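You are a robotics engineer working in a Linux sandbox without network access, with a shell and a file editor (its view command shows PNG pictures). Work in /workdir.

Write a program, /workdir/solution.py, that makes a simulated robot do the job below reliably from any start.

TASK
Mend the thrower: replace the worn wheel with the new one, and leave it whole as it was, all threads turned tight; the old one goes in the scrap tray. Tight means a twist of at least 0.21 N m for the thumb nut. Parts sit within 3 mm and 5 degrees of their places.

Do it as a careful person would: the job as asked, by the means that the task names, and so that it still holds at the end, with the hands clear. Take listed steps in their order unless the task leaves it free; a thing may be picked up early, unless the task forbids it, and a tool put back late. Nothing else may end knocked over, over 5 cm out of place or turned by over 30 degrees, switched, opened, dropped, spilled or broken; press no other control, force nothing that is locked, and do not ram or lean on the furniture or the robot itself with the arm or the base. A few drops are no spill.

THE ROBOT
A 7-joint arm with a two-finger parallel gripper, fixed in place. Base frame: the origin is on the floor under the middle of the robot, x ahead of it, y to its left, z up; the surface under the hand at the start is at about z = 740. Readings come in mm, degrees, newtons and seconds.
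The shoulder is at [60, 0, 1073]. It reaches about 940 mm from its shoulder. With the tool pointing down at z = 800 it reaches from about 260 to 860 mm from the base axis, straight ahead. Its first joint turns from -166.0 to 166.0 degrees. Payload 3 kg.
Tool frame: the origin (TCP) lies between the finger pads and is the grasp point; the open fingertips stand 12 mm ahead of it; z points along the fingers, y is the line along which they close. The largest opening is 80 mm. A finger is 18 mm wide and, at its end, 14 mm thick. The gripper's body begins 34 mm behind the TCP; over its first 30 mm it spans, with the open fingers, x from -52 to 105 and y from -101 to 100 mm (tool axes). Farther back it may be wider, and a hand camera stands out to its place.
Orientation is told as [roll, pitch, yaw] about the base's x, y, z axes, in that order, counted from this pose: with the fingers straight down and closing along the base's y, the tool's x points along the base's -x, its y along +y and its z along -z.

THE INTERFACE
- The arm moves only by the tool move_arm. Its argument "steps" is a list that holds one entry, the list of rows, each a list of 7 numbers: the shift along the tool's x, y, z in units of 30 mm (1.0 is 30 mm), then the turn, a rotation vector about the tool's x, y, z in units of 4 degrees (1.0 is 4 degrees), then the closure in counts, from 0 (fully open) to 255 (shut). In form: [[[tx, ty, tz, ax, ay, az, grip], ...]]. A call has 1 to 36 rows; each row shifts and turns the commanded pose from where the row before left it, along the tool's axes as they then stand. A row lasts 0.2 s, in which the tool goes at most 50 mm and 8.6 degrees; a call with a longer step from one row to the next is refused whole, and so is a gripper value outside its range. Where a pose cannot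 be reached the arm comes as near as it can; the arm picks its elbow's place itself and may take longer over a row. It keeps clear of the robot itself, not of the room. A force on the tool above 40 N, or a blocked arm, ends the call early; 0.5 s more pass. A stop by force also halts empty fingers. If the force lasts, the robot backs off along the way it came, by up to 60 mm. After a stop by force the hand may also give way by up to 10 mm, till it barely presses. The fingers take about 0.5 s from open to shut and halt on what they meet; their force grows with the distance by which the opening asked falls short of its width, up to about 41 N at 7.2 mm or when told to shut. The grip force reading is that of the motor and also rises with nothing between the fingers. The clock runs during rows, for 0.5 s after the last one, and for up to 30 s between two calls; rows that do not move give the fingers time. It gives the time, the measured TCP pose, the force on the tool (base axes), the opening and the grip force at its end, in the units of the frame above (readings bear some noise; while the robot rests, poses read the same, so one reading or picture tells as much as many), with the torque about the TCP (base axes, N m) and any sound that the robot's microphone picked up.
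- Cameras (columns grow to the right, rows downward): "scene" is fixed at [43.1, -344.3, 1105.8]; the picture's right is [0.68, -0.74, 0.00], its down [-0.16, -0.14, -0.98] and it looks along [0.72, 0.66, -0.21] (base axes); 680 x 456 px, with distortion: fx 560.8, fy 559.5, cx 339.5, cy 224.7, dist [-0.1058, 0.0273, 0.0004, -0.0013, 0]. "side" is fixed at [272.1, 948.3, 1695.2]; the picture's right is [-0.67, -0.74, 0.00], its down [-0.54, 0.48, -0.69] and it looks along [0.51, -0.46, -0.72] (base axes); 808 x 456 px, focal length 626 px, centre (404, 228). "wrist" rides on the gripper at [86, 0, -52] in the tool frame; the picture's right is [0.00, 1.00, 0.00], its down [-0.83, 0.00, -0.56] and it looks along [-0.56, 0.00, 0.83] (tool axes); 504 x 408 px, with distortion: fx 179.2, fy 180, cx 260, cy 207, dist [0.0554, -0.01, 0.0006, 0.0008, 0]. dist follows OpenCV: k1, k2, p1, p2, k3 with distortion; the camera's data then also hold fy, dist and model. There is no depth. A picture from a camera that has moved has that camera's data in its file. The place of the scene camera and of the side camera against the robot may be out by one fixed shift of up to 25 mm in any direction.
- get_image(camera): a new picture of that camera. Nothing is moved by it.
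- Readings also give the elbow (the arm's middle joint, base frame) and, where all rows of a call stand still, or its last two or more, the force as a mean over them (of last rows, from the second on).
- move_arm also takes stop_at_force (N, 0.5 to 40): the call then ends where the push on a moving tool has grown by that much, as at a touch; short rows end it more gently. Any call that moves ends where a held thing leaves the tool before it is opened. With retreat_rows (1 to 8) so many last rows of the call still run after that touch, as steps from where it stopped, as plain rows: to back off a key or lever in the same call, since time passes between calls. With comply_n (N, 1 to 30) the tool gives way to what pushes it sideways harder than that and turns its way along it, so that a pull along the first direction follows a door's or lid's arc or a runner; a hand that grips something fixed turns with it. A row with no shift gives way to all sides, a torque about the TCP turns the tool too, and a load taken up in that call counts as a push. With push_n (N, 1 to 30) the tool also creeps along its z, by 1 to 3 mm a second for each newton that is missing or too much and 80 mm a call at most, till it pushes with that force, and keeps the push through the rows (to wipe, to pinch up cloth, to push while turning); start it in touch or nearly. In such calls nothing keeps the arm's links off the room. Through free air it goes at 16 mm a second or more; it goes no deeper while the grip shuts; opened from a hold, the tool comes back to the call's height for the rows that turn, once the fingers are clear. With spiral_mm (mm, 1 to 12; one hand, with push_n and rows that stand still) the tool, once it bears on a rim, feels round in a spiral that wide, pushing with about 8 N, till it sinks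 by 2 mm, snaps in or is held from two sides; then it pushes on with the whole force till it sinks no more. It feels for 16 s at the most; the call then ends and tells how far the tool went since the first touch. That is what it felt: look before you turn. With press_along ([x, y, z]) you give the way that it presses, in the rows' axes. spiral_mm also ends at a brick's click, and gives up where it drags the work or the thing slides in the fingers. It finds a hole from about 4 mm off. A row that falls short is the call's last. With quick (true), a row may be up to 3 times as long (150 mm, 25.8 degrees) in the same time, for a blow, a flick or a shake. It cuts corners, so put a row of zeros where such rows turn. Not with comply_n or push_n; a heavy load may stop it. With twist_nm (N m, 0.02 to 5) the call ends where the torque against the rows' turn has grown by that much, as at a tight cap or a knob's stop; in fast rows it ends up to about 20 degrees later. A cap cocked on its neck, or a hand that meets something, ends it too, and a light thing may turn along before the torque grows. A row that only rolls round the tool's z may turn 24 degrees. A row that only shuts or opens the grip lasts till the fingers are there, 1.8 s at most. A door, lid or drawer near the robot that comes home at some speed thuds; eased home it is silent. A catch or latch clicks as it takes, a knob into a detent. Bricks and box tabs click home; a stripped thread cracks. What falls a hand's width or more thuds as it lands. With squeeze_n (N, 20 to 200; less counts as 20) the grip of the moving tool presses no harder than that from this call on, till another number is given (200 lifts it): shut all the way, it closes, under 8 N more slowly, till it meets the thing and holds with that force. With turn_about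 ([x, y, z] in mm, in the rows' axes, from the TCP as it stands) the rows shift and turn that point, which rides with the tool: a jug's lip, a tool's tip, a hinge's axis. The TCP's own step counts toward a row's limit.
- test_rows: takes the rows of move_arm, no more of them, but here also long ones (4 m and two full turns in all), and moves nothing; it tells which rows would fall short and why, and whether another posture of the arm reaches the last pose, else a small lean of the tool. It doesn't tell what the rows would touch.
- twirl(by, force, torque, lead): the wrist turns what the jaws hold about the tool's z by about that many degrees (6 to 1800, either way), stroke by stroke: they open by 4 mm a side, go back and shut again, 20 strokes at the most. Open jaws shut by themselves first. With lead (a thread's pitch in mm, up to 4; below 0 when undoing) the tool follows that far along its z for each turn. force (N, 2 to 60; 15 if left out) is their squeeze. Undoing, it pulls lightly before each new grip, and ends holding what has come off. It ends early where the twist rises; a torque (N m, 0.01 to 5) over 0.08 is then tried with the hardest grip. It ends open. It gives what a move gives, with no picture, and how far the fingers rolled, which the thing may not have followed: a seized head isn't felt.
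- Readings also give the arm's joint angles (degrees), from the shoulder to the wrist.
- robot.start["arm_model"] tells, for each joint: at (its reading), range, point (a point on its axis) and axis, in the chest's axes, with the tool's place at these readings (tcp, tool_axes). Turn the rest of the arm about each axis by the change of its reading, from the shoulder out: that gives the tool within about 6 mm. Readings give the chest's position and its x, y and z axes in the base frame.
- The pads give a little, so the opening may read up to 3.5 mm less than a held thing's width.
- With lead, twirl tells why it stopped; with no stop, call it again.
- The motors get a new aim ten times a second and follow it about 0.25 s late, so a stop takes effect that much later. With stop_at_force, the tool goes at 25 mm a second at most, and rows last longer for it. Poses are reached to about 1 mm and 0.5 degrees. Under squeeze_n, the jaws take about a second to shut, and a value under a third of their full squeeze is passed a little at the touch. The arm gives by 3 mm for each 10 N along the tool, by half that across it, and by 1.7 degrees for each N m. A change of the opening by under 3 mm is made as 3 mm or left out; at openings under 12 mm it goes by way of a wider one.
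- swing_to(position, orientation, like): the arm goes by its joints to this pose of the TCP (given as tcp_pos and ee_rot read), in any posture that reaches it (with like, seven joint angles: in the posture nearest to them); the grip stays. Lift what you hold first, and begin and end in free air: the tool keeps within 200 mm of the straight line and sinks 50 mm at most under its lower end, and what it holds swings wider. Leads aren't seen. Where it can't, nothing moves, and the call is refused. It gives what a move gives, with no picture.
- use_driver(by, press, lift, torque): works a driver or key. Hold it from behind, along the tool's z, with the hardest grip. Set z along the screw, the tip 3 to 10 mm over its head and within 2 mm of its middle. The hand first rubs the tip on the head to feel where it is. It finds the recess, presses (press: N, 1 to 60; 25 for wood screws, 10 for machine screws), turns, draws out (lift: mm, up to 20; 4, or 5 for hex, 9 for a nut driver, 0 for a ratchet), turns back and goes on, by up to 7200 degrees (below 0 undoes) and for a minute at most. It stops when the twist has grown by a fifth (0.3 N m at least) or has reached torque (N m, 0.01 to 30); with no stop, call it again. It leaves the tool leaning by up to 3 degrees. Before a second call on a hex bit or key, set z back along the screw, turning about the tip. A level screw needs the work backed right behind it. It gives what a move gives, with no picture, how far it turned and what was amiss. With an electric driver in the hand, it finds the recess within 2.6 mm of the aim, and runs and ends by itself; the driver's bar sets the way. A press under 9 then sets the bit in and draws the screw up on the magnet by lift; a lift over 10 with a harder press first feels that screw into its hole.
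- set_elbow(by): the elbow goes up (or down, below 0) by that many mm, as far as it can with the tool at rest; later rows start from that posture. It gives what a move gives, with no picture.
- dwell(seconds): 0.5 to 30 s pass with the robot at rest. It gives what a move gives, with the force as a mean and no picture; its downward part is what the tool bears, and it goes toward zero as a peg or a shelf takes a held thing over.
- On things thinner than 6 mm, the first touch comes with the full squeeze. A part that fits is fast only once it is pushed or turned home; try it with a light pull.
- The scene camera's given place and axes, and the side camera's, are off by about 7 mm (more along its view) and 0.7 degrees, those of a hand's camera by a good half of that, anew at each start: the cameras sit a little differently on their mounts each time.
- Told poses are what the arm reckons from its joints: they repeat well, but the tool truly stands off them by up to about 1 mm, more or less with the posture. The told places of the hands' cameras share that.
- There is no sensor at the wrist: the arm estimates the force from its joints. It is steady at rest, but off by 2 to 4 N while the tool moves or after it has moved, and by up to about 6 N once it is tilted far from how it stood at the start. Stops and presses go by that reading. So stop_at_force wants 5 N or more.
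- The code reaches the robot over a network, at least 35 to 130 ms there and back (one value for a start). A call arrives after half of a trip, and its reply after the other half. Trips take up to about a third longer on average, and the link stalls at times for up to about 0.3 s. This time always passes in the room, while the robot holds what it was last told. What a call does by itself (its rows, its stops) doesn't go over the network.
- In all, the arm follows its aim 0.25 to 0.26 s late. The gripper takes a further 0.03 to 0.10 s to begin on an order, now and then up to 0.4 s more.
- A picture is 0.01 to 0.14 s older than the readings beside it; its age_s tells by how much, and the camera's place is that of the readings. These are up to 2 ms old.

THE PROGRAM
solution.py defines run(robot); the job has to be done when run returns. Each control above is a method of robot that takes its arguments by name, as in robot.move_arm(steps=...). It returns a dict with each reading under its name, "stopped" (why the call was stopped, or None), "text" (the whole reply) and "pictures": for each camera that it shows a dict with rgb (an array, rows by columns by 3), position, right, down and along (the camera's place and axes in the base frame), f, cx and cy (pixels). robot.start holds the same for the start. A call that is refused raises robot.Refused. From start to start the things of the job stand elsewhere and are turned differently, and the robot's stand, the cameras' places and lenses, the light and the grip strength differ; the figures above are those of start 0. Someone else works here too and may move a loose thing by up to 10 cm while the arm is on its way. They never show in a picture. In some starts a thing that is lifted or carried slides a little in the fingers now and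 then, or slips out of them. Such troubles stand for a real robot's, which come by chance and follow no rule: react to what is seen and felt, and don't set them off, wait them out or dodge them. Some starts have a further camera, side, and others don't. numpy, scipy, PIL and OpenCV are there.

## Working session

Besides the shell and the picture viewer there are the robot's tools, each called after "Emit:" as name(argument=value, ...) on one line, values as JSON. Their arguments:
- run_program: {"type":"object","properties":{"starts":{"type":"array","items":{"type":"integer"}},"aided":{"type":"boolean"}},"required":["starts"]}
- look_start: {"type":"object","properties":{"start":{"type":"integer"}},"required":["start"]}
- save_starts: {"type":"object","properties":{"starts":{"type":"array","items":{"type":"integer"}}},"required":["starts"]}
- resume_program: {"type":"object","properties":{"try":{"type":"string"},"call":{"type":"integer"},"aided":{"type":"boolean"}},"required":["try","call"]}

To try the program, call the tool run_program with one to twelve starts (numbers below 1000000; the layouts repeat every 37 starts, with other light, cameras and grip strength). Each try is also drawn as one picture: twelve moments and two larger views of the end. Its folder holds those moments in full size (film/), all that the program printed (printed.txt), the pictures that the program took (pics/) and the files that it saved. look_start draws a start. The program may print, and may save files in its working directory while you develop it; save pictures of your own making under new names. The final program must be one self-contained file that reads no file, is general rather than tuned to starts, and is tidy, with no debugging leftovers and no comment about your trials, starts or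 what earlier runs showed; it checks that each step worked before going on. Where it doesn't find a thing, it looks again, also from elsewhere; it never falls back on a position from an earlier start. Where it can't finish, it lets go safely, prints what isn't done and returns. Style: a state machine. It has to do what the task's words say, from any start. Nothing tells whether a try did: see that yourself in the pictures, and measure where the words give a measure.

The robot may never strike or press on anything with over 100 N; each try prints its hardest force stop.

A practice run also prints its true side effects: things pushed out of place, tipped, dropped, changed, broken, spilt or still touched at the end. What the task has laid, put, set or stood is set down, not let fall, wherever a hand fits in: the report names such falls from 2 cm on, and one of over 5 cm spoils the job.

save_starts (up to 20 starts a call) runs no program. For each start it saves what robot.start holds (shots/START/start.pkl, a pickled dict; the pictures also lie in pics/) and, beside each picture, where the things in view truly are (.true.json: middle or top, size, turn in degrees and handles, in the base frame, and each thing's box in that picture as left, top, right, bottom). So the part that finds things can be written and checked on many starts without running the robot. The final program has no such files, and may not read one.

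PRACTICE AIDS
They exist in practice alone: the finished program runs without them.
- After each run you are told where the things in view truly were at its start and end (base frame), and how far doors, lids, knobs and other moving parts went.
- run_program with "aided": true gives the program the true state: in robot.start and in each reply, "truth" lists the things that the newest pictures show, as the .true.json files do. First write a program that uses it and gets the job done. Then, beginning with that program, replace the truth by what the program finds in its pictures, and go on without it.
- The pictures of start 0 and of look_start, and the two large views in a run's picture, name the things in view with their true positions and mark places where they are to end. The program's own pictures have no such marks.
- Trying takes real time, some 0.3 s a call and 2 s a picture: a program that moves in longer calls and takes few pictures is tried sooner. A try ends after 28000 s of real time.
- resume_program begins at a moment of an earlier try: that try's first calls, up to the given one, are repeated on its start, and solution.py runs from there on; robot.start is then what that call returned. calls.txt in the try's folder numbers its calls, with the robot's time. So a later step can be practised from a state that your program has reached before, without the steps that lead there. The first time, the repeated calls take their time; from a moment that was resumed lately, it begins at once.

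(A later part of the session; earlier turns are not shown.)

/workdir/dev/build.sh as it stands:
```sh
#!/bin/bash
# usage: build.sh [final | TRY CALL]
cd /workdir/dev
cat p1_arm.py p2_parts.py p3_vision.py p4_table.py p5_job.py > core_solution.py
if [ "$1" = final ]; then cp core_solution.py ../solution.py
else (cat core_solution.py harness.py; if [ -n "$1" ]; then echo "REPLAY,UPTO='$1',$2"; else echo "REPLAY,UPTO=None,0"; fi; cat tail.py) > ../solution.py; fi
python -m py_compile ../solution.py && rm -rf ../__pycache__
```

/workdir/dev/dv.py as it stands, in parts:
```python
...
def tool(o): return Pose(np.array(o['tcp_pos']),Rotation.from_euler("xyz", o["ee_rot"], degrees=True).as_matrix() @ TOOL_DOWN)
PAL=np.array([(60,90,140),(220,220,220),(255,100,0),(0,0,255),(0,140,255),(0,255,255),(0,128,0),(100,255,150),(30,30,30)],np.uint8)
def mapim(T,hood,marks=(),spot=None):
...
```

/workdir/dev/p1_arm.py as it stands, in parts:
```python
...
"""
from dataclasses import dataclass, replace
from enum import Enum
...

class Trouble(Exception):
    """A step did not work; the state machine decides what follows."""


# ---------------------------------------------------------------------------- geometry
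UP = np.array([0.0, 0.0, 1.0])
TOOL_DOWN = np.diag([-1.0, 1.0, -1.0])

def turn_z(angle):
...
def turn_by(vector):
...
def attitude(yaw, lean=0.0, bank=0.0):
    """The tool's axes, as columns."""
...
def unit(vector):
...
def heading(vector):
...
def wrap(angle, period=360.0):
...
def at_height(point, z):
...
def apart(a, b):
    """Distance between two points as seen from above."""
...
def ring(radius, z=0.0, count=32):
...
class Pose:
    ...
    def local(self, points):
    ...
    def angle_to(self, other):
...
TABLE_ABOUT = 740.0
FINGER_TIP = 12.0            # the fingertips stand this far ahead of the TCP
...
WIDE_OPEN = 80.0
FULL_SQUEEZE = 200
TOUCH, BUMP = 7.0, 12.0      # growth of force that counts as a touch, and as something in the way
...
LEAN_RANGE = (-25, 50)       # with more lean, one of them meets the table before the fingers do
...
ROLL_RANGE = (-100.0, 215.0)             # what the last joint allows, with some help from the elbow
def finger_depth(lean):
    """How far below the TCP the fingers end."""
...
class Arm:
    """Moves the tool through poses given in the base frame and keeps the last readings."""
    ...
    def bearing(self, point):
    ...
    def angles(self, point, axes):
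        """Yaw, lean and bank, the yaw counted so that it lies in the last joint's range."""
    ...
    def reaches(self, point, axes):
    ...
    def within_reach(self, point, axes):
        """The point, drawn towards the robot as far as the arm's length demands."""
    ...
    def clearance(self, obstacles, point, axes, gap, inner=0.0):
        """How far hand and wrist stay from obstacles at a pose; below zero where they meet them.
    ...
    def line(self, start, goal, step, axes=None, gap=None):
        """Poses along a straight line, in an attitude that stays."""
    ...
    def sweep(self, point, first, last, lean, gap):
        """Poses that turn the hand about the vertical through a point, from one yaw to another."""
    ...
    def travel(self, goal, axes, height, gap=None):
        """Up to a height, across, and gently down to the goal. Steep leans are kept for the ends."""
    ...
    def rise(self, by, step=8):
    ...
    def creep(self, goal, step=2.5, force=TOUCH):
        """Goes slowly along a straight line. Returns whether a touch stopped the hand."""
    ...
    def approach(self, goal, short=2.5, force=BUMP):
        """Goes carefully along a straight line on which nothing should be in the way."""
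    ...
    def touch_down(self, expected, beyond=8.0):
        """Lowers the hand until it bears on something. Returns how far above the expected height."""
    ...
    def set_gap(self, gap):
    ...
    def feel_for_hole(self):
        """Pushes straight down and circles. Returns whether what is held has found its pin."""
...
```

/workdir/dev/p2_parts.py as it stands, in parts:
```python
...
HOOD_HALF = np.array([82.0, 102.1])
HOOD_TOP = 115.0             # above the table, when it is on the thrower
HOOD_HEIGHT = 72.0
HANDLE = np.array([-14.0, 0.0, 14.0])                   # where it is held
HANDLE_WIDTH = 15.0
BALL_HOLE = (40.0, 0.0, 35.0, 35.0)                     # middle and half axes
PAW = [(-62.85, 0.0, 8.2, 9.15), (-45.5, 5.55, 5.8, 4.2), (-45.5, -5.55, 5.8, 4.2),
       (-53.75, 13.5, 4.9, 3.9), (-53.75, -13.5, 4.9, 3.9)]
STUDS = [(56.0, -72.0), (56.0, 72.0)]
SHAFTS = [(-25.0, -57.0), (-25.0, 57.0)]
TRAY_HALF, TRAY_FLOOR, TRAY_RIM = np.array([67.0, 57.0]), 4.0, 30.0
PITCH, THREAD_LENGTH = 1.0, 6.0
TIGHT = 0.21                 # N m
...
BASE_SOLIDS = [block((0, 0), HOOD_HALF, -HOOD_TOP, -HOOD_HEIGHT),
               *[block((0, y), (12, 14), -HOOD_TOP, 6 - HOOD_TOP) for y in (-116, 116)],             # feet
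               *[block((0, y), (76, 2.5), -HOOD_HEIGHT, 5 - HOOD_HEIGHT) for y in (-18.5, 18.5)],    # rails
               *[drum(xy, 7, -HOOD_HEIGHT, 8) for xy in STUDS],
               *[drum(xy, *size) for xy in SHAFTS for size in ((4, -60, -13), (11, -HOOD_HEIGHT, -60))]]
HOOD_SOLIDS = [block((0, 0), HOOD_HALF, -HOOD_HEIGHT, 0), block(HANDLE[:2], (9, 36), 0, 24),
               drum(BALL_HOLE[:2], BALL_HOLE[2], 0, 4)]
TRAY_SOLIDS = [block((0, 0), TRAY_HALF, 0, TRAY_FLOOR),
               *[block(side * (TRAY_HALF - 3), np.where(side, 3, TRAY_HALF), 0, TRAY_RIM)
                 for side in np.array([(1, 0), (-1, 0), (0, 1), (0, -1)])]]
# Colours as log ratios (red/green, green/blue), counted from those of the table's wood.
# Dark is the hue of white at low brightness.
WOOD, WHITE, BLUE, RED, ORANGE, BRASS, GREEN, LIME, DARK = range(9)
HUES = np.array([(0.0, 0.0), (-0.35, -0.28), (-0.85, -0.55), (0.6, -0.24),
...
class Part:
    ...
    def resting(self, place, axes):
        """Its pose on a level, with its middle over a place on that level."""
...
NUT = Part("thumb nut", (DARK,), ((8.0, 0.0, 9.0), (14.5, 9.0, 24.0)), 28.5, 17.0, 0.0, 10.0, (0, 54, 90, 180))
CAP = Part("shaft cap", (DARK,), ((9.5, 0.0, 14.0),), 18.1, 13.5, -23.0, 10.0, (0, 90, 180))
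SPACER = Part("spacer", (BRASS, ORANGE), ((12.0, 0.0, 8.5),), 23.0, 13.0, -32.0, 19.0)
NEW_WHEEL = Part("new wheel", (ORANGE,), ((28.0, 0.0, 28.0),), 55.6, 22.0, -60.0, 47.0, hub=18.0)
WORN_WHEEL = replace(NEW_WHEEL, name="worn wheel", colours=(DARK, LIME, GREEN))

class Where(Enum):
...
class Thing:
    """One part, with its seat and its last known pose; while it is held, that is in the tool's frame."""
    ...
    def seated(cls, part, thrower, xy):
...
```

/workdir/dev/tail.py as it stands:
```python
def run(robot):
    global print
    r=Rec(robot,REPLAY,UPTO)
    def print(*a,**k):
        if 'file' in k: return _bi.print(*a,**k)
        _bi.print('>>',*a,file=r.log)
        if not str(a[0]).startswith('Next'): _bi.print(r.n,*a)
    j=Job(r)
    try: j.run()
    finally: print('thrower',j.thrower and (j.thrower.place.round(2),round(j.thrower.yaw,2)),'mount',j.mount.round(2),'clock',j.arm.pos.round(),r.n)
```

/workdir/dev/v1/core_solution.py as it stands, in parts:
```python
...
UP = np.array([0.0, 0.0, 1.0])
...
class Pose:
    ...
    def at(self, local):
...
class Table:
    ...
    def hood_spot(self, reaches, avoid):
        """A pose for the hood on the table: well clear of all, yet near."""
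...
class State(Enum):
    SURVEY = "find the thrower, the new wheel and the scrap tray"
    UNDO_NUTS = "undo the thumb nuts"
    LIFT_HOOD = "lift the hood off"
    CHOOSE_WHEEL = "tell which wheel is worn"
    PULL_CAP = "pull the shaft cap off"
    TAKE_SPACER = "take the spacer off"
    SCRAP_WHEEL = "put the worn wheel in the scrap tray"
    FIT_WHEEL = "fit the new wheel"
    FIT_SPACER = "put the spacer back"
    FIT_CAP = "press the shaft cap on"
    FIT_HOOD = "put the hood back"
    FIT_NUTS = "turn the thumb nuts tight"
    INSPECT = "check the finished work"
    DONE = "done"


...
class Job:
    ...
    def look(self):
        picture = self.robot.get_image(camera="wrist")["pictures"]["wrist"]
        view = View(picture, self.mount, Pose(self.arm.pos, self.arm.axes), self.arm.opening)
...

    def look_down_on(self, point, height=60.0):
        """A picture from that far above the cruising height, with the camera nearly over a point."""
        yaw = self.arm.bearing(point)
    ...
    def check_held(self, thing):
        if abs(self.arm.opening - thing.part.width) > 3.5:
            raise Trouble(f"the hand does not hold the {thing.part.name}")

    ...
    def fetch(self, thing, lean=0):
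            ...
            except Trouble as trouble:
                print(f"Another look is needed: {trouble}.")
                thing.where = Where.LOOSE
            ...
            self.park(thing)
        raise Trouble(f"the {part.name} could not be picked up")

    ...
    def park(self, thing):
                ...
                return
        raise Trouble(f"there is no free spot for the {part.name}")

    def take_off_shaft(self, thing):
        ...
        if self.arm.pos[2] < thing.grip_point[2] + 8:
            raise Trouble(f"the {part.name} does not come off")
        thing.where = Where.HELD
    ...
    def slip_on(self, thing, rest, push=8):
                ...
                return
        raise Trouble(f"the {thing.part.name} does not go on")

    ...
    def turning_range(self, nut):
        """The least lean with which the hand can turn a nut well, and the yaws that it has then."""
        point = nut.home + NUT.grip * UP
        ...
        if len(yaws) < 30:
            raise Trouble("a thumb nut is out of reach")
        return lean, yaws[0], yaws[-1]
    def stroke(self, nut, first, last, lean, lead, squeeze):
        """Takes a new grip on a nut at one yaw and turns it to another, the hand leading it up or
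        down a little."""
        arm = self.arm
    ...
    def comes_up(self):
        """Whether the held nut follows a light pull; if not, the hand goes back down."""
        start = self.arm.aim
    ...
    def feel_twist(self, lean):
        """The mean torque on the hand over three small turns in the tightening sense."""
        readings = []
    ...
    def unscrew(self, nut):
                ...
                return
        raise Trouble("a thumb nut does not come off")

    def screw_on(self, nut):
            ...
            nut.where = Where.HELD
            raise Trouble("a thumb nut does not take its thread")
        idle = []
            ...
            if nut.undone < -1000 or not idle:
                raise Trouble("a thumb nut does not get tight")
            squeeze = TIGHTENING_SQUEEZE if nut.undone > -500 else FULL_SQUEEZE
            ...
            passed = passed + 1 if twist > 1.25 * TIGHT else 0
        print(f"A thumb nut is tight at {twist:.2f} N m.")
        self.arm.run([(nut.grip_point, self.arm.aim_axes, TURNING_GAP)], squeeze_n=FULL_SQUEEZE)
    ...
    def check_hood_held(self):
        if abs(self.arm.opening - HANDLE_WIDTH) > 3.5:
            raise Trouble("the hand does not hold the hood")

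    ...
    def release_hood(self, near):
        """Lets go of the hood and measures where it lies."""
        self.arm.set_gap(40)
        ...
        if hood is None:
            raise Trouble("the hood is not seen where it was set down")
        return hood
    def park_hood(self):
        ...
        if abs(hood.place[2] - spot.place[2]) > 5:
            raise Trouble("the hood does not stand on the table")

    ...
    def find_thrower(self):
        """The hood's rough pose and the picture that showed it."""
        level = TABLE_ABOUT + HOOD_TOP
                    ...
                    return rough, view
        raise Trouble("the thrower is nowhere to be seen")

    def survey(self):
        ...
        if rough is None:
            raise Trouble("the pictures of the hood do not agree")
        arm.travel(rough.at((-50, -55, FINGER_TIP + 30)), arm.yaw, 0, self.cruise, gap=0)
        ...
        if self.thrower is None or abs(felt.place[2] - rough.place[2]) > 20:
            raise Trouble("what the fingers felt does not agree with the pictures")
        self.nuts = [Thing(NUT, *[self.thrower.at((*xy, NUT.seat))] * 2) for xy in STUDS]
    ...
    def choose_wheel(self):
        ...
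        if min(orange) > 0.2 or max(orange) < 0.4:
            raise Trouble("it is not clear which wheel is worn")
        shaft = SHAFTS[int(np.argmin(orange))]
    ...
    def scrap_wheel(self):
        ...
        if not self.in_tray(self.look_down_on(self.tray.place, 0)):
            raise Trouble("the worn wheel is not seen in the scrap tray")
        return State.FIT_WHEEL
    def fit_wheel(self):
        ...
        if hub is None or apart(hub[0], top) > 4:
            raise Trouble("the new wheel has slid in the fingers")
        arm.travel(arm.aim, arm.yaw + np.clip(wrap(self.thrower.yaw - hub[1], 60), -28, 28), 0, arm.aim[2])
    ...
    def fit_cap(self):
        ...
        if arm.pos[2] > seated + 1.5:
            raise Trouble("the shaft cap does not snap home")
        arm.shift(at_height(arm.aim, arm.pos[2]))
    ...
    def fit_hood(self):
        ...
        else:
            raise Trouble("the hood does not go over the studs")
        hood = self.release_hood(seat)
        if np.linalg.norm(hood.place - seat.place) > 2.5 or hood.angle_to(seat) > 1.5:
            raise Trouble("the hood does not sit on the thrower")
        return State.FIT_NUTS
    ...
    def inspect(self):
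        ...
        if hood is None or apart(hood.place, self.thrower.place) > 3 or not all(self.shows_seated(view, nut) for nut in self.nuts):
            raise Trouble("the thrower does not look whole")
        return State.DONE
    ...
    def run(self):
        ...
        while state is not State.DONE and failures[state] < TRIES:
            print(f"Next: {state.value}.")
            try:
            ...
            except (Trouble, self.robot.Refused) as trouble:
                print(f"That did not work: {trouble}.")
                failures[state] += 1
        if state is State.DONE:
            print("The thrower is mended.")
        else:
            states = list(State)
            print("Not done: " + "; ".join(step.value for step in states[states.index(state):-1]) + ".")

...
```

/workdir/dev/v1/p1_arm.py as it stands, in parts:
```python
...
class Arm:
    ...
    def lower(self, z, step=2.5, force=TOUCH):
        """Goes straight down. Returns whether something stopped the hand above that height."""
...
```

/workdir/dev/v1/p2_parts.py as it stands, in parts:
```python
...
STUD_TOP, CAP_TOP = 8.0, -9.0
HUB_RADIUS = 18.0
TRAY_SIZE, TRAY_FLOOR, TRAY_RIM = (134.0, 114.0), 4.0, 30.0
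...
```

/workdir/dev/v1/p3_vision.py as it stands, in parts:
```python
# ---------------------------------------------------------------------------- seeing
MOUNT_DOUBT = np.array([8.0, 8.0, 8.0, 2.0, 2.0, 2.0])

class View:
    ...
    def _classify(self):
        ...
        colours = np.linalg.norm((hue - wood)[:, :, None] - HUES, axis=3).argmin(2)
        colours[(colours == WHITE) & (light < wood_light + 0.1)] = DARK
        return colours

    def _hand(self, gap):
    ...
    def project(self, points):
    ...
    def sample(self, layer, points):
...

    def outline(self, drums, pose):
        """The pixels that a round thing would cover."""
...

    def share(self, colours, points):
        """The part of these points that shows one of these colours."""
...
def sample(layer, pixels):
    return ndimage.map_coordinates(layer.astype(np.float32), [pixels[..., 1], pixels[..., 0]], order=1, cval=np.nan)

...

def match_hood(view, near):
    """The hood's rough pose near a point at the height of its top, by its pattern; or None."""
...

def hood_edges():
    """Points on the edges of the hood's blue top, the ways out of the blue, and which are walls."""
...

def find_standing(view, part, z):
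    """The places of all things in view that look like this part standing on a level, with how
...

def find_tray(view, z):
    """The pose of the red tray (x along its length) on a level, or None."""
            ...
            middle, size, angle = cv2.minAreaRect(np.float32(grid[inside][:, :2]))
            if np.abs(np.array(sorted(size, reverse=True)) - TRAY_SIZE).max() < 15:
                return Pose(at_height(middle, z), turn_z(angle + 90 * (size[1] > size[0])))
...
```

```bash
cd /workdir/dev; python - <<'E'
s=open('p2_parts.py').read()
s=s.replace("# Dark is the hue of white at low brightness.","# Grey and dark are the hue of white at less brightness.").replace("GREEN, LIME, DARK = range(9)","GREEN, LIME, GREY, DARK = range(10)").replace("colours=(DARK, LIME, GREEN))","colours=(GREY, DARK))")
open('p2_parts.py','w').write(s)
s=open('p3_vision.py').read()
s=s.replace('''        colours[(colours == WHITE) & (light < wood_light + 0.1)] = DARK
        return colours
''','''        shade = np.select([light < wood_light - 0.12, light < wood_light + 0.27], [DARK, GREY], WHITE)
        return np.where(colours == WHITE, shade, colours)
''')
a=s.index("    def outline(");b=s.index("    def share(")
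s=s[:a]+'''    def outline(self, solid):
        """The pixels that a solid covers."""
        return filled_hull(self.project(solid), self.colours.shape)

'''+s[b:]
s=s.replace("layer.astype(np.float32), [pixels","np.asarray(layer, np.float32), [pixels")
a=s.index("def match_hood(");b=s.index("def hood_edges(")
s=s[:a]+'''def hood_pattern(local):
    """What points in the plane of the hood's top count for it when they are blue."""
    outside = (np.abs(local[..., :2]) - HOOD_HALF).max(-1)
    pattern = np.select([outside < 0, outside < 12], [1.0, -1.0])
    pattern[(np.abs(local[..., :2] - HANDLE[:2]) < (12, 38)).all(-1)] = 0.0
    for (x, y, rx, ry), weight in [(BALL_HOLE, -0.5)] + [(mark, -5.0) for mark in PAW]:
        pattern[np.hypot((local[..., 0] - x) / rx, (local[..., 1] - y) / ry) < 1] = weight
    return np.float32(pattern)


def match_hood(view, near):
    """The level pose, near a point and at its height, in which the hood's pattern fits best; or None."""
    step, half = 3.0, 141.0
    grid = level_grid(near, 2.2 * half, step)
    blue = np.nan_to_num(view.sample(view.mask(BLUE), grid) * 2 - 1)
    best_score, best = 0.0, None
    for yaw in range(0, 360, 4):
        pattern = hood_pattern(level_grid(np.zeros(3), half, step) @ turn_z(yaw))
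        scores = cv2.matchTemplate(blue, pattern, cv2.TM_CCORR) / np.abs(pattern).sum()
        if scores.max() > best_score:
            best_score, edge = scores.max(), len(pattern) // 2
            row, column = np.unravel_index(scores.argmax(), scores.shape)
            best = Pose(grid[row + edge, column + edge], turn_z(yaw))
    return best if best_score > 0.4 else None


def climb(score, count, step):
    """The best score near zero in so many values, and the values that give it."""
    simplex = np.vstack([np.zeros(count), step * np.eye(count)])
    result = minimize(lambda values: -score(values), simplex[0], method="Nelder-Mead",
                      options={"initial_simplex": simplex, "xatol": step / 30, "fatol": 0.002})
    return -result.fun, result.x


def tip_hood(view, guesses):
    """The pose in which the hood's pattern fits best, however tilted, starting from some guesses."""
    points = level_grid(np.zeros(3), 120, 3.0).reshape(-1, 3)
    pattern = hood_pattern(points)
    points, pattern = points[pattern != 0], pattern[pattern != 0]
    blue = np.float32(np.where(view.covered, np.nan, ndimage.gaussian_filter(view.mask(BLUE) * 2.0 - 1, 1.5)))

    def moved(pose, values):
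        return Pose(pose.at(values[:3]), pose.axes @ turn_by(0.7 * values[3:]))

    def score(pose):
        votes = view.sample(blue, pose.at(points)) * pattern
        return np.nansum(votes) / (np.abs(pattern)[~np.isnan(votes)].sum() + 100)

    poses = [moved(guess, climb(lambda values: score(moved(guess, values)), 6, 10)[1]) for guess in guesses]
    return max(poses, key=score)


'''+s[b:]
a=s.index("def find_standing(");b=s.index("def find_tray(")
s=s[:a]+'''class Patch:
    """The piece of a view round a place where a part may lie, seen head-on. What the hand or
    any of some solids cover counts neither for the part nor against it."""
    HALF = 50

    def __init__(self, view, part, place, solids):
        sight = place + part.height / 2 * UP - view.camera.place
        right = unit(np.cross(view.camera.axes[:, 1], sight))
        self.eye = Pose(view.camera.place, np.column_stack([right, np.cross(unit(sight), right), unit(sight)]))
        step = (1.5 * part.radius + 22) / self.HALF
        self.part, self.zoom = part, np.linalg.norm(sight) / step
        points = self.eye.at(step * level_grid(self.zoom * UP, self.HALF, 1.0))
        hidden = self.draw([solid[solid[:, 2] > place[2] + 3] for solid in solids if solid[:, 2].max() > place[2] + 3])
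        self.shown = (view.sample(~view.covered, points) > 0.5) & ~ndimage.binary_dilation(hidden, iterations=2)
        self.coloured = ndimage.gaussian_filter(np.nan_to_num(view.sample(view.mask(*part.colours), points)), 1.0)
        self.border = cv2.getStructuringElement(cv2.MORPH_ELLIPSE, (2 * round(0.35 * part.radius / step) + 1,) * 2)

    def draw(self, solids):
        mask = np.zeros((2 * self.HALF + 1,) * 2, np.uint8)
        for solid in solids:
            seen = self.eye.local(solid)
            pixels = np.clip(seen[:, 1::-1] * self.zoom / np.maximum(seen[:, 2:], 5) + self.HALF, -4000, 4000)
            cv2.fillConvexPoly(mask, cv2.convexHull(np.int32(16 * pixels)), 1, shift=4)
        return mask

    def compare(self, pose):
        """The area on which picture and part agree for a pose, and the area that either claims."""
        part = self.part
        inside = self.draw(pose.at(part.rims))
        around = cv2.dilate(inside, self.border) > inside
        if part.hub:
            height = pose.local(self.eye.place)[2]
            inside &= ~self.draw([pose.at(ring(part.hub + 1, z)) for z in (0, part.height)
                                  if (height - z) * (z - part.height / 2) > 0])
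        shown = (inside > 0) & self.shown
        claimed = 0.85 * shown.sum() + 0.15 * inside.sum() + self.coloured[around & self.shown].sum()
        return self.coloured[shown].sum(), claimed + 1


def fit_part(patches, place, axes, freedom):
    """How well a part matches some patches, from 0 to 1, and in which pose. It starts resting on a
    place; with a freedom of 2 it may shift, with 3 turn too, with 6 also rise and tip."""
    def pose_at(values):
        x, y, turn, lift, *tip = np.r_[values, np.zeros(6 - freedom)]
        turned = turn_z(5 * turn) @ axes @ turn_by((3 * tip[0], 3 * tip[1], 0))
        return patches[0].part.resting(place + (x, y, lift), turned)

    def match(values):
        return np.divide(*np.sum([patch.compare(pose_at(values)) for patch in patches], 0))

    best, values = climb(match, freedom, 4)
    return best, pose_at(values)


def fit_stance(patches, place, turns=6):
    """The best fit of a part in any of the stances in which it can lie on a level."""
    part = patches[0].part
    fits = [fit_part(patches, place, turn_z(turn) @ turn_by((0, tilt, 0)), 3 if tilt % 180 else 2)
            for tilt in part.stances for turn in np.linspace(0, 360, turns if tilt % 180 else 1, endpoint=False)]
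    return sorted(fits, key=lambda fit: -fit[0])


def fit_anyhow(patches, place):
    """The best fit of a part that may also lean on something or hang on a pin."""
    fits = fit_stance(patches, place)
    free = [fit_part(patches, patches[0].part.ground(pose), pose.axes, 6) for _, pose in fits[:4]]
    return max([fits[0]] + [(match - 0.04, pose) for match, pose in free], key=lambda fit: fit[0])


'''+s[b:]
s=s.replace("- TRAY_SIZE).max() < 15","- 2 * TRAY_HALF).max() < 15").replace("HUB_RADIUS","NEW_WHEEL.hub")
open('p3_vision.py','w').write(s)
E
cat > p4_table.py <<'E'


# ---------------------------------------------------------------------------- the table
HOVER = 65.0                 # the hand looks at a thing from this far above its grip
LOW, BALLS, TALL = 32.0, 80.0, 300.0     # heights taken for small things, the tray of balls, and other large ones
AMPLE = 15.0                 # more room than this round the hand is no gain
LEANS = (0, 15, 18, 21, 24, 27, 30)


def outside_hood(pose, points):
    """How far points lie outside the hood's outline, as seen from above."""
    return np.linalg.norm(np.maximum(np.abs(pose.local(points)[..., :2]) - HOOD_HALF, 0), axis=-1)


@dataclass
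class Hold:
    """A pose of the hand, the opening with which it comes, and the width of what it takes."""
    point: np.ndarray
    axes: np.ndarray
    gap: float
    width: float = 0.0
    cost: float = 0.0


class Table:
    """What is known to stand on the table, and a map of where the table has been seen bare."""
    STEP = 5.0

    def __init__(self, thrower, views):
        self.thrower = self.hood = thrower
        self.tray = self.hood_spot = None
        self.things = []
        self.z = thrower.place[2] - HOOD_TOP
        self.cells = level_grid(at_height(thrower.place, self.z), 650, self.STEP)
        self.bare, self.trays = np.zeros((2, *self.cells.shape[:2]), bool)
        for view in views:
            self.note(view)
        self.top = filled_hull(np.argwhere(ndimage.binary_opening(self.bare, iterations=4))[:, ::-1], self.bare.shape)
        unknown = self.top & ~self.bare & (outside_hood(thrower, self.cells) > 50)
        self.tall = ndimage.binary_opening(unknown, np.ones((16, 16)))

    def note(self, view):
        near = np.linalg.norm(self.cells - view.camera.place, axis=2) < 2.4 * (view.camera.place[2] - self.z)
        self.bare |= near & (view.sample(ndimage.binary_erosion(view.mask(WOOD), iterations=2), self.cells) > 0.5)
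        self.trays |= view.sample(ndimage.binary_opening(view.mask(RED, GREEN, LIME), iterations=3), self.cells) > 0.9

    def within(self, point, radius):
        return np.linalg.norm((self.cells - point)[..., :2], axis=2) < radius

    def cell(self, points):
        steps = np.round((points - self.cells[0, 0])[..., :2] / self.STEP)
        return tuple(np.clip(steps, 0, len(self.cells) - 1).astype(int).T)

    def confirm(self, view, region):
        """Whether a region is still bare in a new picture. What stands there is entered."""
        taken = ndimage.binary_opening(view.sample(view.mask(WOOD) | view.covered, self.cells) < 0.5)
        if not (taken & region).any():
            return True
        self.bare &= ~(taken & ndimage.binary_dilation(region, iterations=12))
        return False

    # ------------------------------------------------------------------------ what stands where
    def solids(self, but=None):
        placed = [(self.thrower, BASE_SOLIDS), (self.hood, HOOD_SOLIDS), (self.tray, TRAY_SOLIDS)]
        placed += [(thing.pose, [thing.part.solid]) for thing in self.things
                   if thing is not but and thing.where not in (Where.HELD, Where.LOST)]
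        return [pose.at(solid) for pose, solids in placed if pose for solid in solids]

    def heights(self, but=None):
        """How high the known solids stand above the table in each cell."""
        points, heights = np.vstack(self.solids(but)), np.zeros(self.bare.shape)
        np.maximum.at(heights, self.cell(points), points[:, 2] - self.z)
        return ndimage.grey_closing(heights, 2)

    def obstacles(self, point, but=None):
        """Points on all that stands near a point, known or not, save a thing that is to be taken."""
        unknown = self.top & ~self.bare & ~ndimage.binary_dilation(self.heights(but) > 0, iterations=4)
        if but:
            unknown &= ~self.within(but.ground, but.part.radius + 20)
        heights = np.select([self.tall & ndimage.binary_dilation(self.trays, iterations=5), self.tall], [BALLS, TALL], LOW)
        points = np.vstack(self.solids(but) + [self.cells[unknown] + np.minimum(heights[unknown], level)[:, None] * UP
                                               for level in (LOW, BALLS, 150, 225, TALL)])
        return points[np.linalg.norm((points - point)[:, :2], axis=1) < 290]

    def room(self, but=None):
        """Each cell's distance from the nearest one that is not free."""
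        bare = self.bare | self.within(but.ground, but.part.radius + 20) if but else self.bare
        free = bare & self.top & (self.heights(but) == 0)
        if self.hood_spot:
            free &= outside_hood(self.hood_spot, self.cells) > 5
        return ndimage.distance_transform_edt(free) * self.STEP

    def is_parked(self, thing):
        return (thing.pose.tilt < 1 and abs(thing.pose.place[2] - self.z) < 1
                and self.room(thing)[self.cell(thing.pose.place)] > thing.part.radius + 30)

    def in_tray(self, place):
        return (np.abs(self.tray.local(place)[:2]) < TRAY_HALF - 15).all()

    def likely_places(self, view, thing, near):
        """The places in a view at which a part may lie, the likeliest first."""
        part, solids = thing.part, self.solids(thing)
        ground = self.cells + ndimage.grey_opening(self.heights(thing), 5)[..., None] * UP
        coloured = np.nan_to_num(view.sample(view.mask(*part.colours), ground + part.height / 2 * UP))
        for other in self.things:
            if other is not thing and other.where not in (Where.HELD, Where.LOST):
                coloured[self.within(other.ground, other.part.radius) & (ground[..., 2] > other.pose.place[2] - 10)
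                         & (part.colours[-1] in other.part.colours)] = 0
        size = int(part.radius / self.STEP) * 2 + 1
        density = ndimage.uniform_filter(ndimage.gaussian_filter(coloured, 0.7), size)
        peaks = (density == ndimage.maximum_filter(density, size)) & (density > 0.15)
        places = list(ground[peaks & self.top & ~(self.tall & ~self.bare) & self.within(view.camera.place, 330)])
        places = sorted(places, key=lambda place: apart(place, near))[:25]
        if thing.home is not None and apart(thing.home, near) < 50:
            places += [thing.home + lift * UP for lift in (0, part.pin)]
        fits = [fit_stance([Patch(view, part, place, solids)], place, turns=2)[0] for place in places]
        fits.sort(key=lambda fit: apart(fit[1].place, near) / 1500 - fit[0])
        return [part.ground(pose) for match, pose in fits if match > 0.45]

    # ------------------------------------------------------------------------ where things can go
    def choose_hood_spot(self, reaches):
        """A pose for the hood on the table: well clear of all, and off the ways of the small parts."""
        self.hood_spot = None
        room = self.room()
        avoid = np.vstack([np.linspace(self.thrower.place, self.tray.place, 8), self.thrower.at(BASE_SOLIDS[0][::40]),
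                           self.thrower.at((-170, 0, 0)), [thing.ground for thing in self.things]])
        options = []
        for turn in (0, 90):
            axes = turn_z(self.thrower.yaw + turn)
            around = level_grid(np.zeros(3), 135, self.STEP)
            margin = ndimage.minimum_filter(room, footprint=outside_hood(Pose(np.zeros(3), axes), around) == 0)
            for cell in np.argwhere(margin[::3, ::3] >= 15) * 3:
                pose = Pose(self.cells[tuple(cell)] + HOOD_HEIGHT * UP, axes)
                score = (min(margin[tuple(cell)], 45) + 0.5 * min(outside_hood(pose, avoid).min(), 130)
                         - 0.06 * apart(pose.place, self.thrower.place) - turn / 9)
                options.append((score, pose))
        self.hood_spot = next((pose for _, pose in sorted(options, key=lambda option: -option[0]) if reaches(pose)), None)
        if self.hood_spot is None:
            raise Trouble("there is no room on the table for the hood")

    def spots(self, part):
        """Places on the table with room for a part, the best first."""
        cells, room = self.cells[::4, ::4].reshape(-1, 3), self.room()[::4, ::4].ravel() - part.radius
        edge = ndimage.distance_transform_edt(self.top)[::4, ::4].ravel() * self.STEP
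        cost = (np.linalg.norm((cells - self.thrower.at((-150, 0, 0)))[:, :2], axis=1)
                - 4 * np.minimum(room, 65) - 2 * np.minimum(edge, 110))
        return [cells[index] for index in np.argsort(cost) if room[index] >= 36]
E
grep -n "PAL=" dv.py; sed -i 's/(100,255,150),(30,30,30)\]/(100,255,150),(130,130,130),(30,30,30)]/' dv.py
```

```text
6:PAL=np.array([(60,90,140),(220,220,220),(255,100,0),(0,0,255),(0,140,255),(0,255,255),(0,128,0),(100,255,150),(30,30,30)],np.uint8)
```

```bash
cd /workdir/dev; python - <<'E'
s=open('p4_table.py').read()
s=s.replace('''    def obstacles(self, point, but=None):
        """Points on all that stands near a point, known or not, save a thing that is to be taken."""''','''    def obstacles(self, but=None):
        """Points on all that stands on the table, known or not, save a thing that is to be taken."""''')
s=s.replace('''        points = np.vstack(self.solids(but) + [self.cells[unknown] + np.minimum(heights[unknown], level)[:, None] * UP
                                               for level in (LOW, BALLS, 150, 225, TALL)])
        return points[np.linalg.norm((points - point)[:, :2], axis=1) < 290]
''','''        return np.vstack(self.solids(but) + [self.cells[unknown & (heights >= level)] + level * UP
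                                             for level in (LOW, 55, BALLS, 130, 185, 240, TALL)])
''')
a=s.index("@dataclass\nclass Hold");b=s.index("class Table:")
s=s[:a]+s[b:]
s=s.replace('''HOVER = 65.0                 # the hand looks at a thing from this far above its grip
''','').replace('''AMPLE = 15.0                 # more room than this round the hand is no gain
LEANS = (0, 15, 18, 21, 24, 27, 30)
''','')
s=s.replace('''        placed += [(thing.pose, [thing.part.solid]) for thing in self.things
                   if thing is not but and thing.where not in (Where.HELD, Where.LOST)]
''','''        placed += [(thing.pose, [thing.part.solid]) for thing in self.others(but)]
''').replace('''    def solids(self, but=None):''','''    def others(self, but=None):
        return [thing for thing in self.things if thing is not but and thing.where not in (Where.HELD, Where.LOST)]

    def solids(self, but=None):''')
a=s.index("        for other in self.things:\n            if other is not");b=s.index("        size = int(part.radius")
s=s[:a]+s[b:]
s=s.replace("[thing.ground for thing in self.things]","[thing.ground for thing in self.others()]")
open('p4_table.py','w').write(s)
s=open('p1_arm.py').read()
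s=s.replace('''class Trouble(Exception):
    """A step did not work; the state machine decides what follows."""
''','''class Trouble(Exception):
    """A step did not work; the state machine decides what follows."""


class Missing(Trouble):
    """A thing cannot be found, or cannot be taken where it lies."""
''').replace("from dataclasses import","from contextlib import suppress\nfrom dataclasses import")
open('p1_arm.py','w').write(s)
E
cat > p5_job.py <<'E'


# ---------------------------------------------------------------------------- looking about
HOVER = 65.0                 # the hand looks at a thing from this far above its grip
AMPLE = 15.0                 # more room than this round the hand is no gain
SEARCH_SPOTS = [(-60, -260), (-220, -100), (140, -260), (-220, 150), (-120, -440), (-40, 230),
                (-260, -330), (170, 0), (0, 0)]


class Looker:
    """Finds things with the hand's camera."""

    def __init__(self, robot):
        self.robot, self.arm = robot, Arm(robot)
        self.mount = np.zeros(6)
        self.table = None
        self.hood_held, self.hood_near = False, None

    @property
    def cruise(self):
        """The height at which the hand, with a part in it, passes over all that it works on."""
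        if self.table is None:
            return TABLE_ABOUT + HOOD_TOP + 70
        if self.table.hood is None:
            return self.table.z + 280
        return max(solid[:, 2].max() for solid in self.table.solids()) + 38

    def look(self):
        picture = self.robot.get_image(camera="wrist")["pictures"]["wrist"]
        view = View(picture, self.mount, Pose(self.arm.pos, self.arm.axes), self.arm.opening)
        if self.table and not self.hood_held:
            self.table.note(view)
        return view

    def look_from(self, point, axes):
        """A picture from a pose, or from as near to it as the arm's length and tall things allow."""
        arm, obstacles = self.arm, self.table.obstacles() if self.table else np.zeros((0, 3))
        point = arm.within_reach(point, axes)
        for _ in range(30):
            if arm.clearance(obstacles, point, axes, WIDE_OPEN) > AMPLE:
                break
            point = point + (15 * UP if point[2] < self.cruise else turn_z(arm.bearing(point)) @ (-15, 0, 0))
        arm.travel(point, axes, self.cruise, None if arm.gap == 0 else WIDE_OPEN)
        return self.look()

    def look_down_on(self, point, height=60.0):
        """A picture from that far above the cruising height, with the camera nearly over a point."""
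        axes = attitude(self.arm.bearing(point))
        return self.look_from(at_height(point - 30 * axes[:, 0], self.cruise + height), axes)

    def search(self, near):
        """Yields pictures: of a place, of its surroundings, and then of the whole table."""
        around = near + [(-140, 0, 0), (70, 110, 0), (70, -110, 0)] @ turn_z(self.arm.bearing(near)).T
        spots = sorted((self.table.thrower.at((*xy, 0)) for xy in SEARCH_SPOTS), key=lambda spot: apart(spot, near))
        for spot in [near, *around, *spots]:
            if apart(spot, self.arm.shoulder) > 330:
                yield self.look_down_on(spot)

    def locate_tray(self, near):
        for view in self.search(near):
            tray = find_tray(view, self.table.z)
            if tray:
                self.table.tray = tray
                return view
        raise Missing("the scrap tray is nowhere to be seen")

    def locate_hood(self):
        """Finds the hood, however it lies."""
        levels = self.table.z + HOOD_HEIGHT + np.array([0, 25, 50, 75])
        for view in self.search(self.hood_near):
            spot = blue_spot(view, levels[1])
            if spot is not None:
                view = self.look_down_on(spot + turn_z(self.arm.bearing(spot)) @ (30, 0, 0), 0)
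                guesses = [match_hood(view, at_height(spot, level)) for level in levels]
                self.table.hood = measure_hood(view, [guess for guess in guesses if guess])
                if self.table.hood:
                    return
        raise Missing("the hood is nowhere to be seen")

    def locate(self, thing):
        """Searches for a part and finds out how it lies."""
        near, refuted = thing.pose.place, []
        for view in self.search(near):
            for place in self.table.likely_places(view, thing, near)[:3]:
                if all(np.linalg.norm(place - other) > thing.part.radius for other in refuted):
                    if self.examine(thing, place):
                        return
                    refuted.append(place)
        raise Missing(f"the {thing.part.name} is nowhere to be seen")

    def examine(self, thing, place):
        """Whether a part lies at a place, by close pictures from above and from two sides."""
        patches, solids = [], self.table.solids(thing)
        for turn, beyond in ((0, 70), (-80, -10), (130, -10)):
            axes = attitude(self.arm.bearing(place) + turn)
            view = self.look_from(place + (HOVER + thing.part.height) * UP - beyond * axes[:, 0], axes)
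            patches.append(Patch(view, thing.part, place, solids))
        match, pose = fit_anyhow(patches, place)
        if match < GOOD_MATCH:
            return False
        thing.pose, thing.where = pose, Where.ASTRAY
        if self.table.is_parked(thing):
            thing.where = Where.PARKED
        print(f"The {thing.part.name} is {thing.where.value}, tilted by {pose.tilt:.0f} degrees.")
        return True

    def sees(self, thing):
        """Whether a new picture shows a part as it is thought to lie. Its pose is then made exact."""
        ground = thing.ground
        patches = [Patch(self.look(), thing.part, ground, self.table.solids(thing))]
        match, pose = fit_part(patches, ground, thing.pose.axes, 2)
        if match < max(GOOD_MATCH, fit_stance(patches, ground, turns=4)[0][0] - 0.07) or apart(pose.place, thing.pose.place) > 9:
            thing.where = Where.LOST
            return False
        thing.pose = pose
        return True


# ---------------------------------------------------------------------------- handling
TURNING_LEANS = (0, 15, 18, 21, 24, 27, 30)
TURNING_GAP, FEELING_GAP = 44.0, 12.0
TIGHTENING_SQUEEZE = 36
SLIDE = 8.0                  # a part may have slid this far in the fingers and still be fitted
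HOOD_LIFT = 105.0


@dataclass
class Hold:
    """A pose of the hand, the opening with which it comes, and the width of what it takes."""
    point: np.ndarray
    axes: np.ndarray
    gap: float
    width: float
    cost: float = 0.0


def open_gap(width):
    return min(width + 18, WIDE_OPEN)


def grip_point(thing, lean):
    """Where the TCP takes a part: by its widest piece, the fingers clear of what it lies on."""
    part, pose = thing.part, thing.pose
    waist, heights = pose.at(np.mean(part.drums[-1][1:]) * UP), pose.at(part.rims)[..., 2]
    return at_height(waist, max(waist[2], heights.max() - 24, heights.min() + max(part.grip, finger_depth(lean) + 1)))


def righting_lean(part, axis):
    """For a part with a given axis in the tool's frame: the lean in which the hand can set it down
    most upright, and the tilt that is left then."""
    if abs(axis[1]) > 0.7:
        return 0.0, 90.0
    middle = np.mean(LEAN_RANGE)
    upright = middle + wrap(np.degrees(np.arctan2(axis[0], -axis[2])) - middle, 360 if 180 in part.stances else 180)
    lean = np.clip(upright, *LEAN_RANGE)
    return lean, abs(upright - lean)


class Handler(Looker):
    """Takes things, carries them, sets them down and turns them."""

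    def best_hold(self, holds, obstacles, least):
        """The hold with the best balance of cost and room, of those that can be reached; or None."""
        arm, best_score, best = self.arm, -np.inf, None
        obstacles = obstacles[np.linalg.norm((obstacles - holds[0].point)[:, :2], axis=1) < 290]
        costs = [hold.cost + 0.02 * abs(arm.angles(hold.point, hold.axes)[0] - arm.yaw) for hold in holds]
        for cost, hold in sorted(zip(costs, holds), key=lambda pair: pair[0]):
            if AMPLE - cost <= best_score:
                break
            if arm.reaches(hold.point, hold.axes) and arm.reaches(hold.point + HOVER * UP, hold.axes):
                free = arm.clearance(obstacles, hold.point, hold.axes, hold.gap, hold.width)
                score = min(free, AMPLE) - cost + min(free - 2, 0) * 15
                if free >= least and score > best_score:
                    best_score, best = score, hold
        return best

    def holds_on(self, thing, wanted):
        """The ways to take a part. Those cost least after which it is upright, in a wanted lean if any."""
        part, axis = thing.part, thing.pose.axes[:, 2]
        for lean in (LEAN_RANGE[0], -15, *TURNING_LEANS, 40, LEAN_RANGE[1]):
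            point = grip_point(thing, lean)
            for yaw in heading(axis) + np.arange(0, 360, 10):
                axes = attitude(yaw, lean)
                askew = np.degrees(np.arcsin(min(abs(axis @ axes[:, 1]), 1)))
                if not 15 < askew < 85:
                    width = part.width if askew <= 15 else part.height
                    cost = (0.3 * min(askew, 90 - askew) + 0.5 * righting_lean(part, axis @ axes)[1] + 0.2 * abs(lean)
                            + 25 * (thing.pose.tilt < 1 and wanted not in (None, lean)))
                    yield Hold(point, axes, open_gap(width), width, cost)
                    yield Hold(point, axes, width + 9, width, cost + 7)

    # ------------------------------------------------------------------------ taking parts
    def check_held(self, thing):
        if abs(self.arm.opening - thing.width) > 3.5:
            raise Trouble(f"the hand does not hold the {thing.part.name}")

    def take(self, thing, point, width):
        """From above: down round a part, and shut."""
        arm = self.arm
        if apart(point, arm.aim) > 0.2:
            arm.approach(at_height(point, arm.aim[2]))
        arm.approach(point, short=3.5)
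        arm.set_gap(0)
        thing.width = width
        self.check_held(thing)

    def lift(self, thing, force=20):
        """Draws what the fingers have taken a little way up; from then on it counts as held."""
        arm = self.arm
        tool = Pose(arm.pos, arm.axes)
        thing.pose, thing.where = Pose(tool.local(thing.pose.place), arm.axes.T @ thing.pose.axes), Where.HELD
        if force:
            arm.approach(arm.aim + 15 * UP, force=force)
        else:
            arm.rise(15, step=3)
        self.check_held(thing)

    def free_hand(self):
        arm = self.arm
        arm.set_gap(min(arm.opening + 14, WIDE_OPEN) if arm.gap == 0 else arm.gap)
        arm.rise(max(self.cruise - arm.aim[2], 0), step=12)

    def pick_up(self, thing, wanted=None):
        """Picks a loose part up, wherever and however it lies. Returns whether it stood upright."""
        part, failed = thing.part, []
        for _ in range(8):
            if thing.where is Where.LOST:
                self.locate(thing)
            holds, obstacles = list(self.holds_on(thing, wanted)), self.table.obstacles(thing)
            for hold in holds:
                hold.cost += 40 * sum(apart(hold.point, other.point) < 10 and np.trace(hold.axes.T @ other.axes) > 2.85
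                                      for other in failed)
            hold = self.best_hold(holds, obstacles[obstacles[:, 2] > thing.ground[2] + 2.5], -8)
            if hold is None:
                raise Missing(f"the hand cannot get at the {part.name}")
            try:
                self.arm.travel(hold.point + HOVER * UP, hold.axes, self.cruise, hold.gap)
                if not self.sees(thing):
                    continue
                self.take(thing, grip_point(thing, self.arm.angles(hold.point, hold.axes)[1]), hold.width)
            except Trouble as trouble:
                print(f"Another look is needed: {trouble}.")
                failed.append(hold)
                thing.where = Where.LOST
                self.free_hand()
                continue
            upright = thing.pose.tilt < 0.01
            self.lift(thing)
            return upright
        raise Missing(f"the {part.name} could not be picked up")

    def fetch(self, thing, lean=0):
        """Gets a loose part into the hand so that it is upright in a given lean."""
        for _ in range(8):
            if self.pick_up(thing, lean) and abs(self.arm.angles(self.arm.aim, self.arm.aim_axes)[1] - lean) < 1.5:
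                return
            self.park(thing)
        raise Trouble(f"the {thing.part.name} will not stand upright")

    def take_off_shaft(self, thing):
        part, point = thing.part, grip_point(thing, 0)
        self.arm.travel(point + 30 * UP, attitude(self.table.thrower.yaw), self.cruise, open_gap(part.width))
        self.take(thing, point, part.width)
        self.lift(thing, force=None)
        if self.arm.pos[2] < point[2] + 10:
            thing.pose, thing.where = Pose(thing.home, np.eye(3)), Where.SEATED
            raise Trouble(f"the {part.name} does not come off")
        self.arm.rise(part.pin, step=10)
        self.check_held(thing)

    # ------------------------------------------------------------------------ setting parts down
    @staticmethod
    def hang(thing, axes):
        """How far a held part reaches below the TCP in an attitude."""
        return -(thing.pose.at(thing.part.rims) @ axes[2]).min()

    def hold_over(self, thing, ground, lean, obstacles, least):
        """The best way to set a held part down on a place with a lean, or None."""
        point = ground + max(self.hang(thing, attitude(0, lean)), finger_depth(lean)) * UP
        holds = [Hold(point, attitude(yaw, lean), thing.width + 12, thing.width) for yaw in range(0, 360, 10)]
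        return self.best_hold(holds, obstacles[obstacles[:, 2] > ground[2] + 2.5], least)

    def set_down(self, thing, hold, ground):
        """From above: down until the part bears on the ground, and away without it."""
        arm = self.arm
        self.check_held(thing)
        arm.creep(hold.point + 20 * UP, 5, BUMP)
        if arm.touch_down(hold.point[2]) > 2 * SLIDE:
            raise Trouble(f"something lies under the {thing.part.name}")
        self.check_held(thing)
        middle = Pose(arm.pos, arm.axes).at(thing.pose.at(thing.part.height / 2 * UP))
        arm.set_gap(hold.gap)
        thing.pose, thing.where = Pose(at_height(middle, ground[2]), np.eye(3)), Where.ASTRAY
        arm.rise(25, step=12)
        arm.run(arm.line(arm.aim, arm.aim + (HOVER - 25) * UP, 25, gap=open_gap(thing.width)))

    def park(self, thing):
        """Sets a held part down on a free spot of the table, as upright as the hand can."""
        arm, part, table = self.arm, thing.part, self.table
        lean, tilt = righting_lean(part, thing.pose.axes[:, 2])
        for _ in range(4):
            obstacles = table.obstacles()
            spots = [spot for spot in table.spots(part)[:300]
                     if arm.reaches(spot + turn_z(arm.bearing(spot)) @ (30, 0, FINGER_TIP), attitude(arm.bearing(spot)))]
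            spot, hold = next(((spot, hold) for spot in spots if (hold := self.hold_over(thing, spot, lean, obstacles, 12))),
                              (None, None))
            if hold is None:
                break
            arm.travel(hold.point + (HOVER + part.radius) * UP, hold.axes, self.cruise)
            self.check_held(thing)
            view = self.look()
            view.covered |= view.outline(view.tool.at(thing.pose.at(part.solid) * 1.2 + 2 * SLIDE * UP * (part.solid[:, 2:] == 0)))
            if table.confirm(view, table.within(spot, part.radius + 30)):
                self.set_down(thing, hold, spot)
                if tilt > 30:
                    thing.where = Where.LOST
                elif self.sees(thing):
                    thing.where = Where.PARKED
                return
        raise Trouble(f"there is no free spot for the {part.name}")

    def put_aside(self, thing):
        """Sees to it that a part that is off the thrower stands upright on the table."""
        for _ in range(8):
            if thing.where is Where.LOST:
                self.locate(thing)
            if thing.where not in (Where.HELD, Where.ASTRAY):
                return
            if thing.where is Where.ASTRAY:
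                self.pick_up(thing)
            self.park(thing)
        raise Trouble(f"the {thing.part.name} will not stand upright")

    def bring_over_seat(self, thing, axes):
        self.arm.travel(thing.home + (self.hang(thing, axes) + thing.part.pin + 20) * UP, axes, self.cruise)
        self.check_held(thing)

    def slip_on(self, thing, short=0.0):
        """From above its pin: lowers a held part to so far short of its seat, feeling for the hole."""
        arm = self.arm
        rest = thing.home[2] + short + self.hang(thing, arm.aim_axes)
        for _ in range(3):
            left = arm.touch_down(rest, beyond=4)
            self.check_held(thing)
            if left < 1.8:
                return
            captured = arm.feel_for_hole()
            self.check_held(thing)
            if arm.pos[2] < rest + (SLIDE if captured else 1.8):
                return
        raise Trouble(f"the {thing.part.name} does not go on")

    def leave_on_seat(self, thing):
        """Lets go of a part, and feels with the fingertips whether it is all the way down."""
        arm, part = self.arm, thing.part
        arm.run([(at_height(arm.aim, arm.pos[2]), arm.aim_axes, 0)])
        arm.set_gap(open_gap(part.width))
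        thing.pose, thing.where = Pose(thing.home, np.eye(3)), Where.LOST
        top = thing.home + (part.height + finger_depth(arm.angles(arm.aim, arm.aim_axes)[1])) * UP
        arm.run(arm.line(arm.aim, top + 14 * UP, 12))
        arm.set_gap(FEELING_GAP)
        left = arm.touch_down(top[2], beyond=5)
        arm.rise(25, step=12)
        if abs(left) > 2.3:
            raise Trouble(f"the {part.name} is not felt on its seat")
        thing.where = Where.SEATED

    # ------------------------------------------------------------------------ threads
    def turning_range(self, nut):
        """The least lean with which the hand can turn a nut well, and the yaws that it has then."""
        point = nut.home + NUT.grip * UP
        for lean in TURNING_LEANS:
            yaws = self.arm.bearing(point) + np.arange(100 if lean else ROLL_RANGE[0] + 3, ROLL_RANGE[1] - 18)
            yaws = [yaw for yaw in yaws if self.arm.reaches(point, attitude(yaw, lean))]
            if len(yaws) > 80:
                break
        if len(yaws) < 30:
            raise Trouble("a thumb nut is out of reach")
        return lean, yaws[0], yaws[-1]

    @staticmethod
    def nut_point(nut):
        return nut.home + (NUT.grip + np.clip(nut.undone * PITCH / 360, 0, THREAD_LENGTH)) * UP

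    def take_nut(self, nut, axes):
        self.arm.travel(self.nut_point(nut) + 35 * UP, axes, self.cruise, TURNING_GAP)
        self.take(nut, self.nut_point(nut), NUT.width)

    def stroke(self, nut, first, last, lean, lead, squeeze):
        """Takes a new grip on a nut at one yaw and turns it to another, the hand leading it up or
        down a little."""
        arm = self.arm
        point = at_height(nut.home, arm.pos[2])
        poses = [(point, attitude(arm.yaw, lean), arm.gap)]
        if abs(arm.yaw - first) > 1:
            poses += [(point, attitude(arm.yaw, lean), TURNING_GAP)]
            point = self.nut_point(nut)
            poses += arm.sweep(point, arm.yaw, first, lean, TURNING_GAP)
            poses += poses[-1:]
        poses += [(point, attitude(first, lean), 0), (point + lead * UP, attitude(first, lean), 0)]
        arm.run(poses + arm.sweep(point + lead * UP, first, last, lean, 0), squeeze_n=squeeze)
        self.check_held(nut)
        nut.undone += last - first

    def comes_up(self):
        """Whether the held nut follows a light pull; if not, the hand goes back down."""
        arm, start = self.arm, self.arm.aim
        for pull in (4, 8):
            arm.run([(start + pull * UP, arm.aim_axes, 0)])
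            if arm.aim[2] - arm.pos[2] > 2:
                arm.run([(start, arm.aim_axes, 0)])
                return False
        return True

    def feel_twist(self, lean):
        """The mean torque on the hand over three small turns in the tightening sense."""
        arm, readings = self.arm, []
        for _ in range(3):
            arm.run([(arm.aim, attitude(arm.yaw - 3, lean), arm.gap)])
            readings.append(arm.twist)
        return float(np.mean(readings))

    def lift_nut(self, nut):
        nut.pose = Pose(self.arm.pos - NUT.grip * UP, np.eye(3))
        self.lift(nut)

    def unscrew(self, nut):
        lean, low, high = self.turning_range(nut)
        self.take_nut(nut, attitude(low, lean))
        nut.where = Where.SEATED
        while nut.undone < 2 * 360 * THREAD_LENGTH / PITCH:
            self.stroke(nut, low, high, lean, 3, FULL_SQUEEZE)
            if self.arm.aim[2] - self.arm.pos[2] < 1.2 and self.comes_up():
                return self.lift_nut(nut)
        raise Trouble("a thumb nut does not come off")

    def start_nut(self, nut, lean, low, high):
        """Sets a nut on its stud and turns it until its thread holds it."""
        self.fetch(nut, lean)
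        self.bring_over_seat(nut, attitude(high, lean))
        self.slip_on(nut, THREAD_LENGTH)
        nut.pose, nut.where = Pose(nut.home, np.eye(3)), Where.LOST
        nut.undone = start = 360 * THREAD_LENGTH / PITCH
        while nut.undone > start - 450:
            self.stroke(nut, high, low, lean, -2, TIGHTENING_SQUEEZE)
        if self.comes_up():
            self.lift_nut(nut)
            raise Trouble("a thumb nut does not take its thread")
        nut.where = Where.SEATED

    def screw_on(self, nut):
        """Turns a nut down its stud until the fingers slip on it, measuring the torque."""
        arm = self.arm
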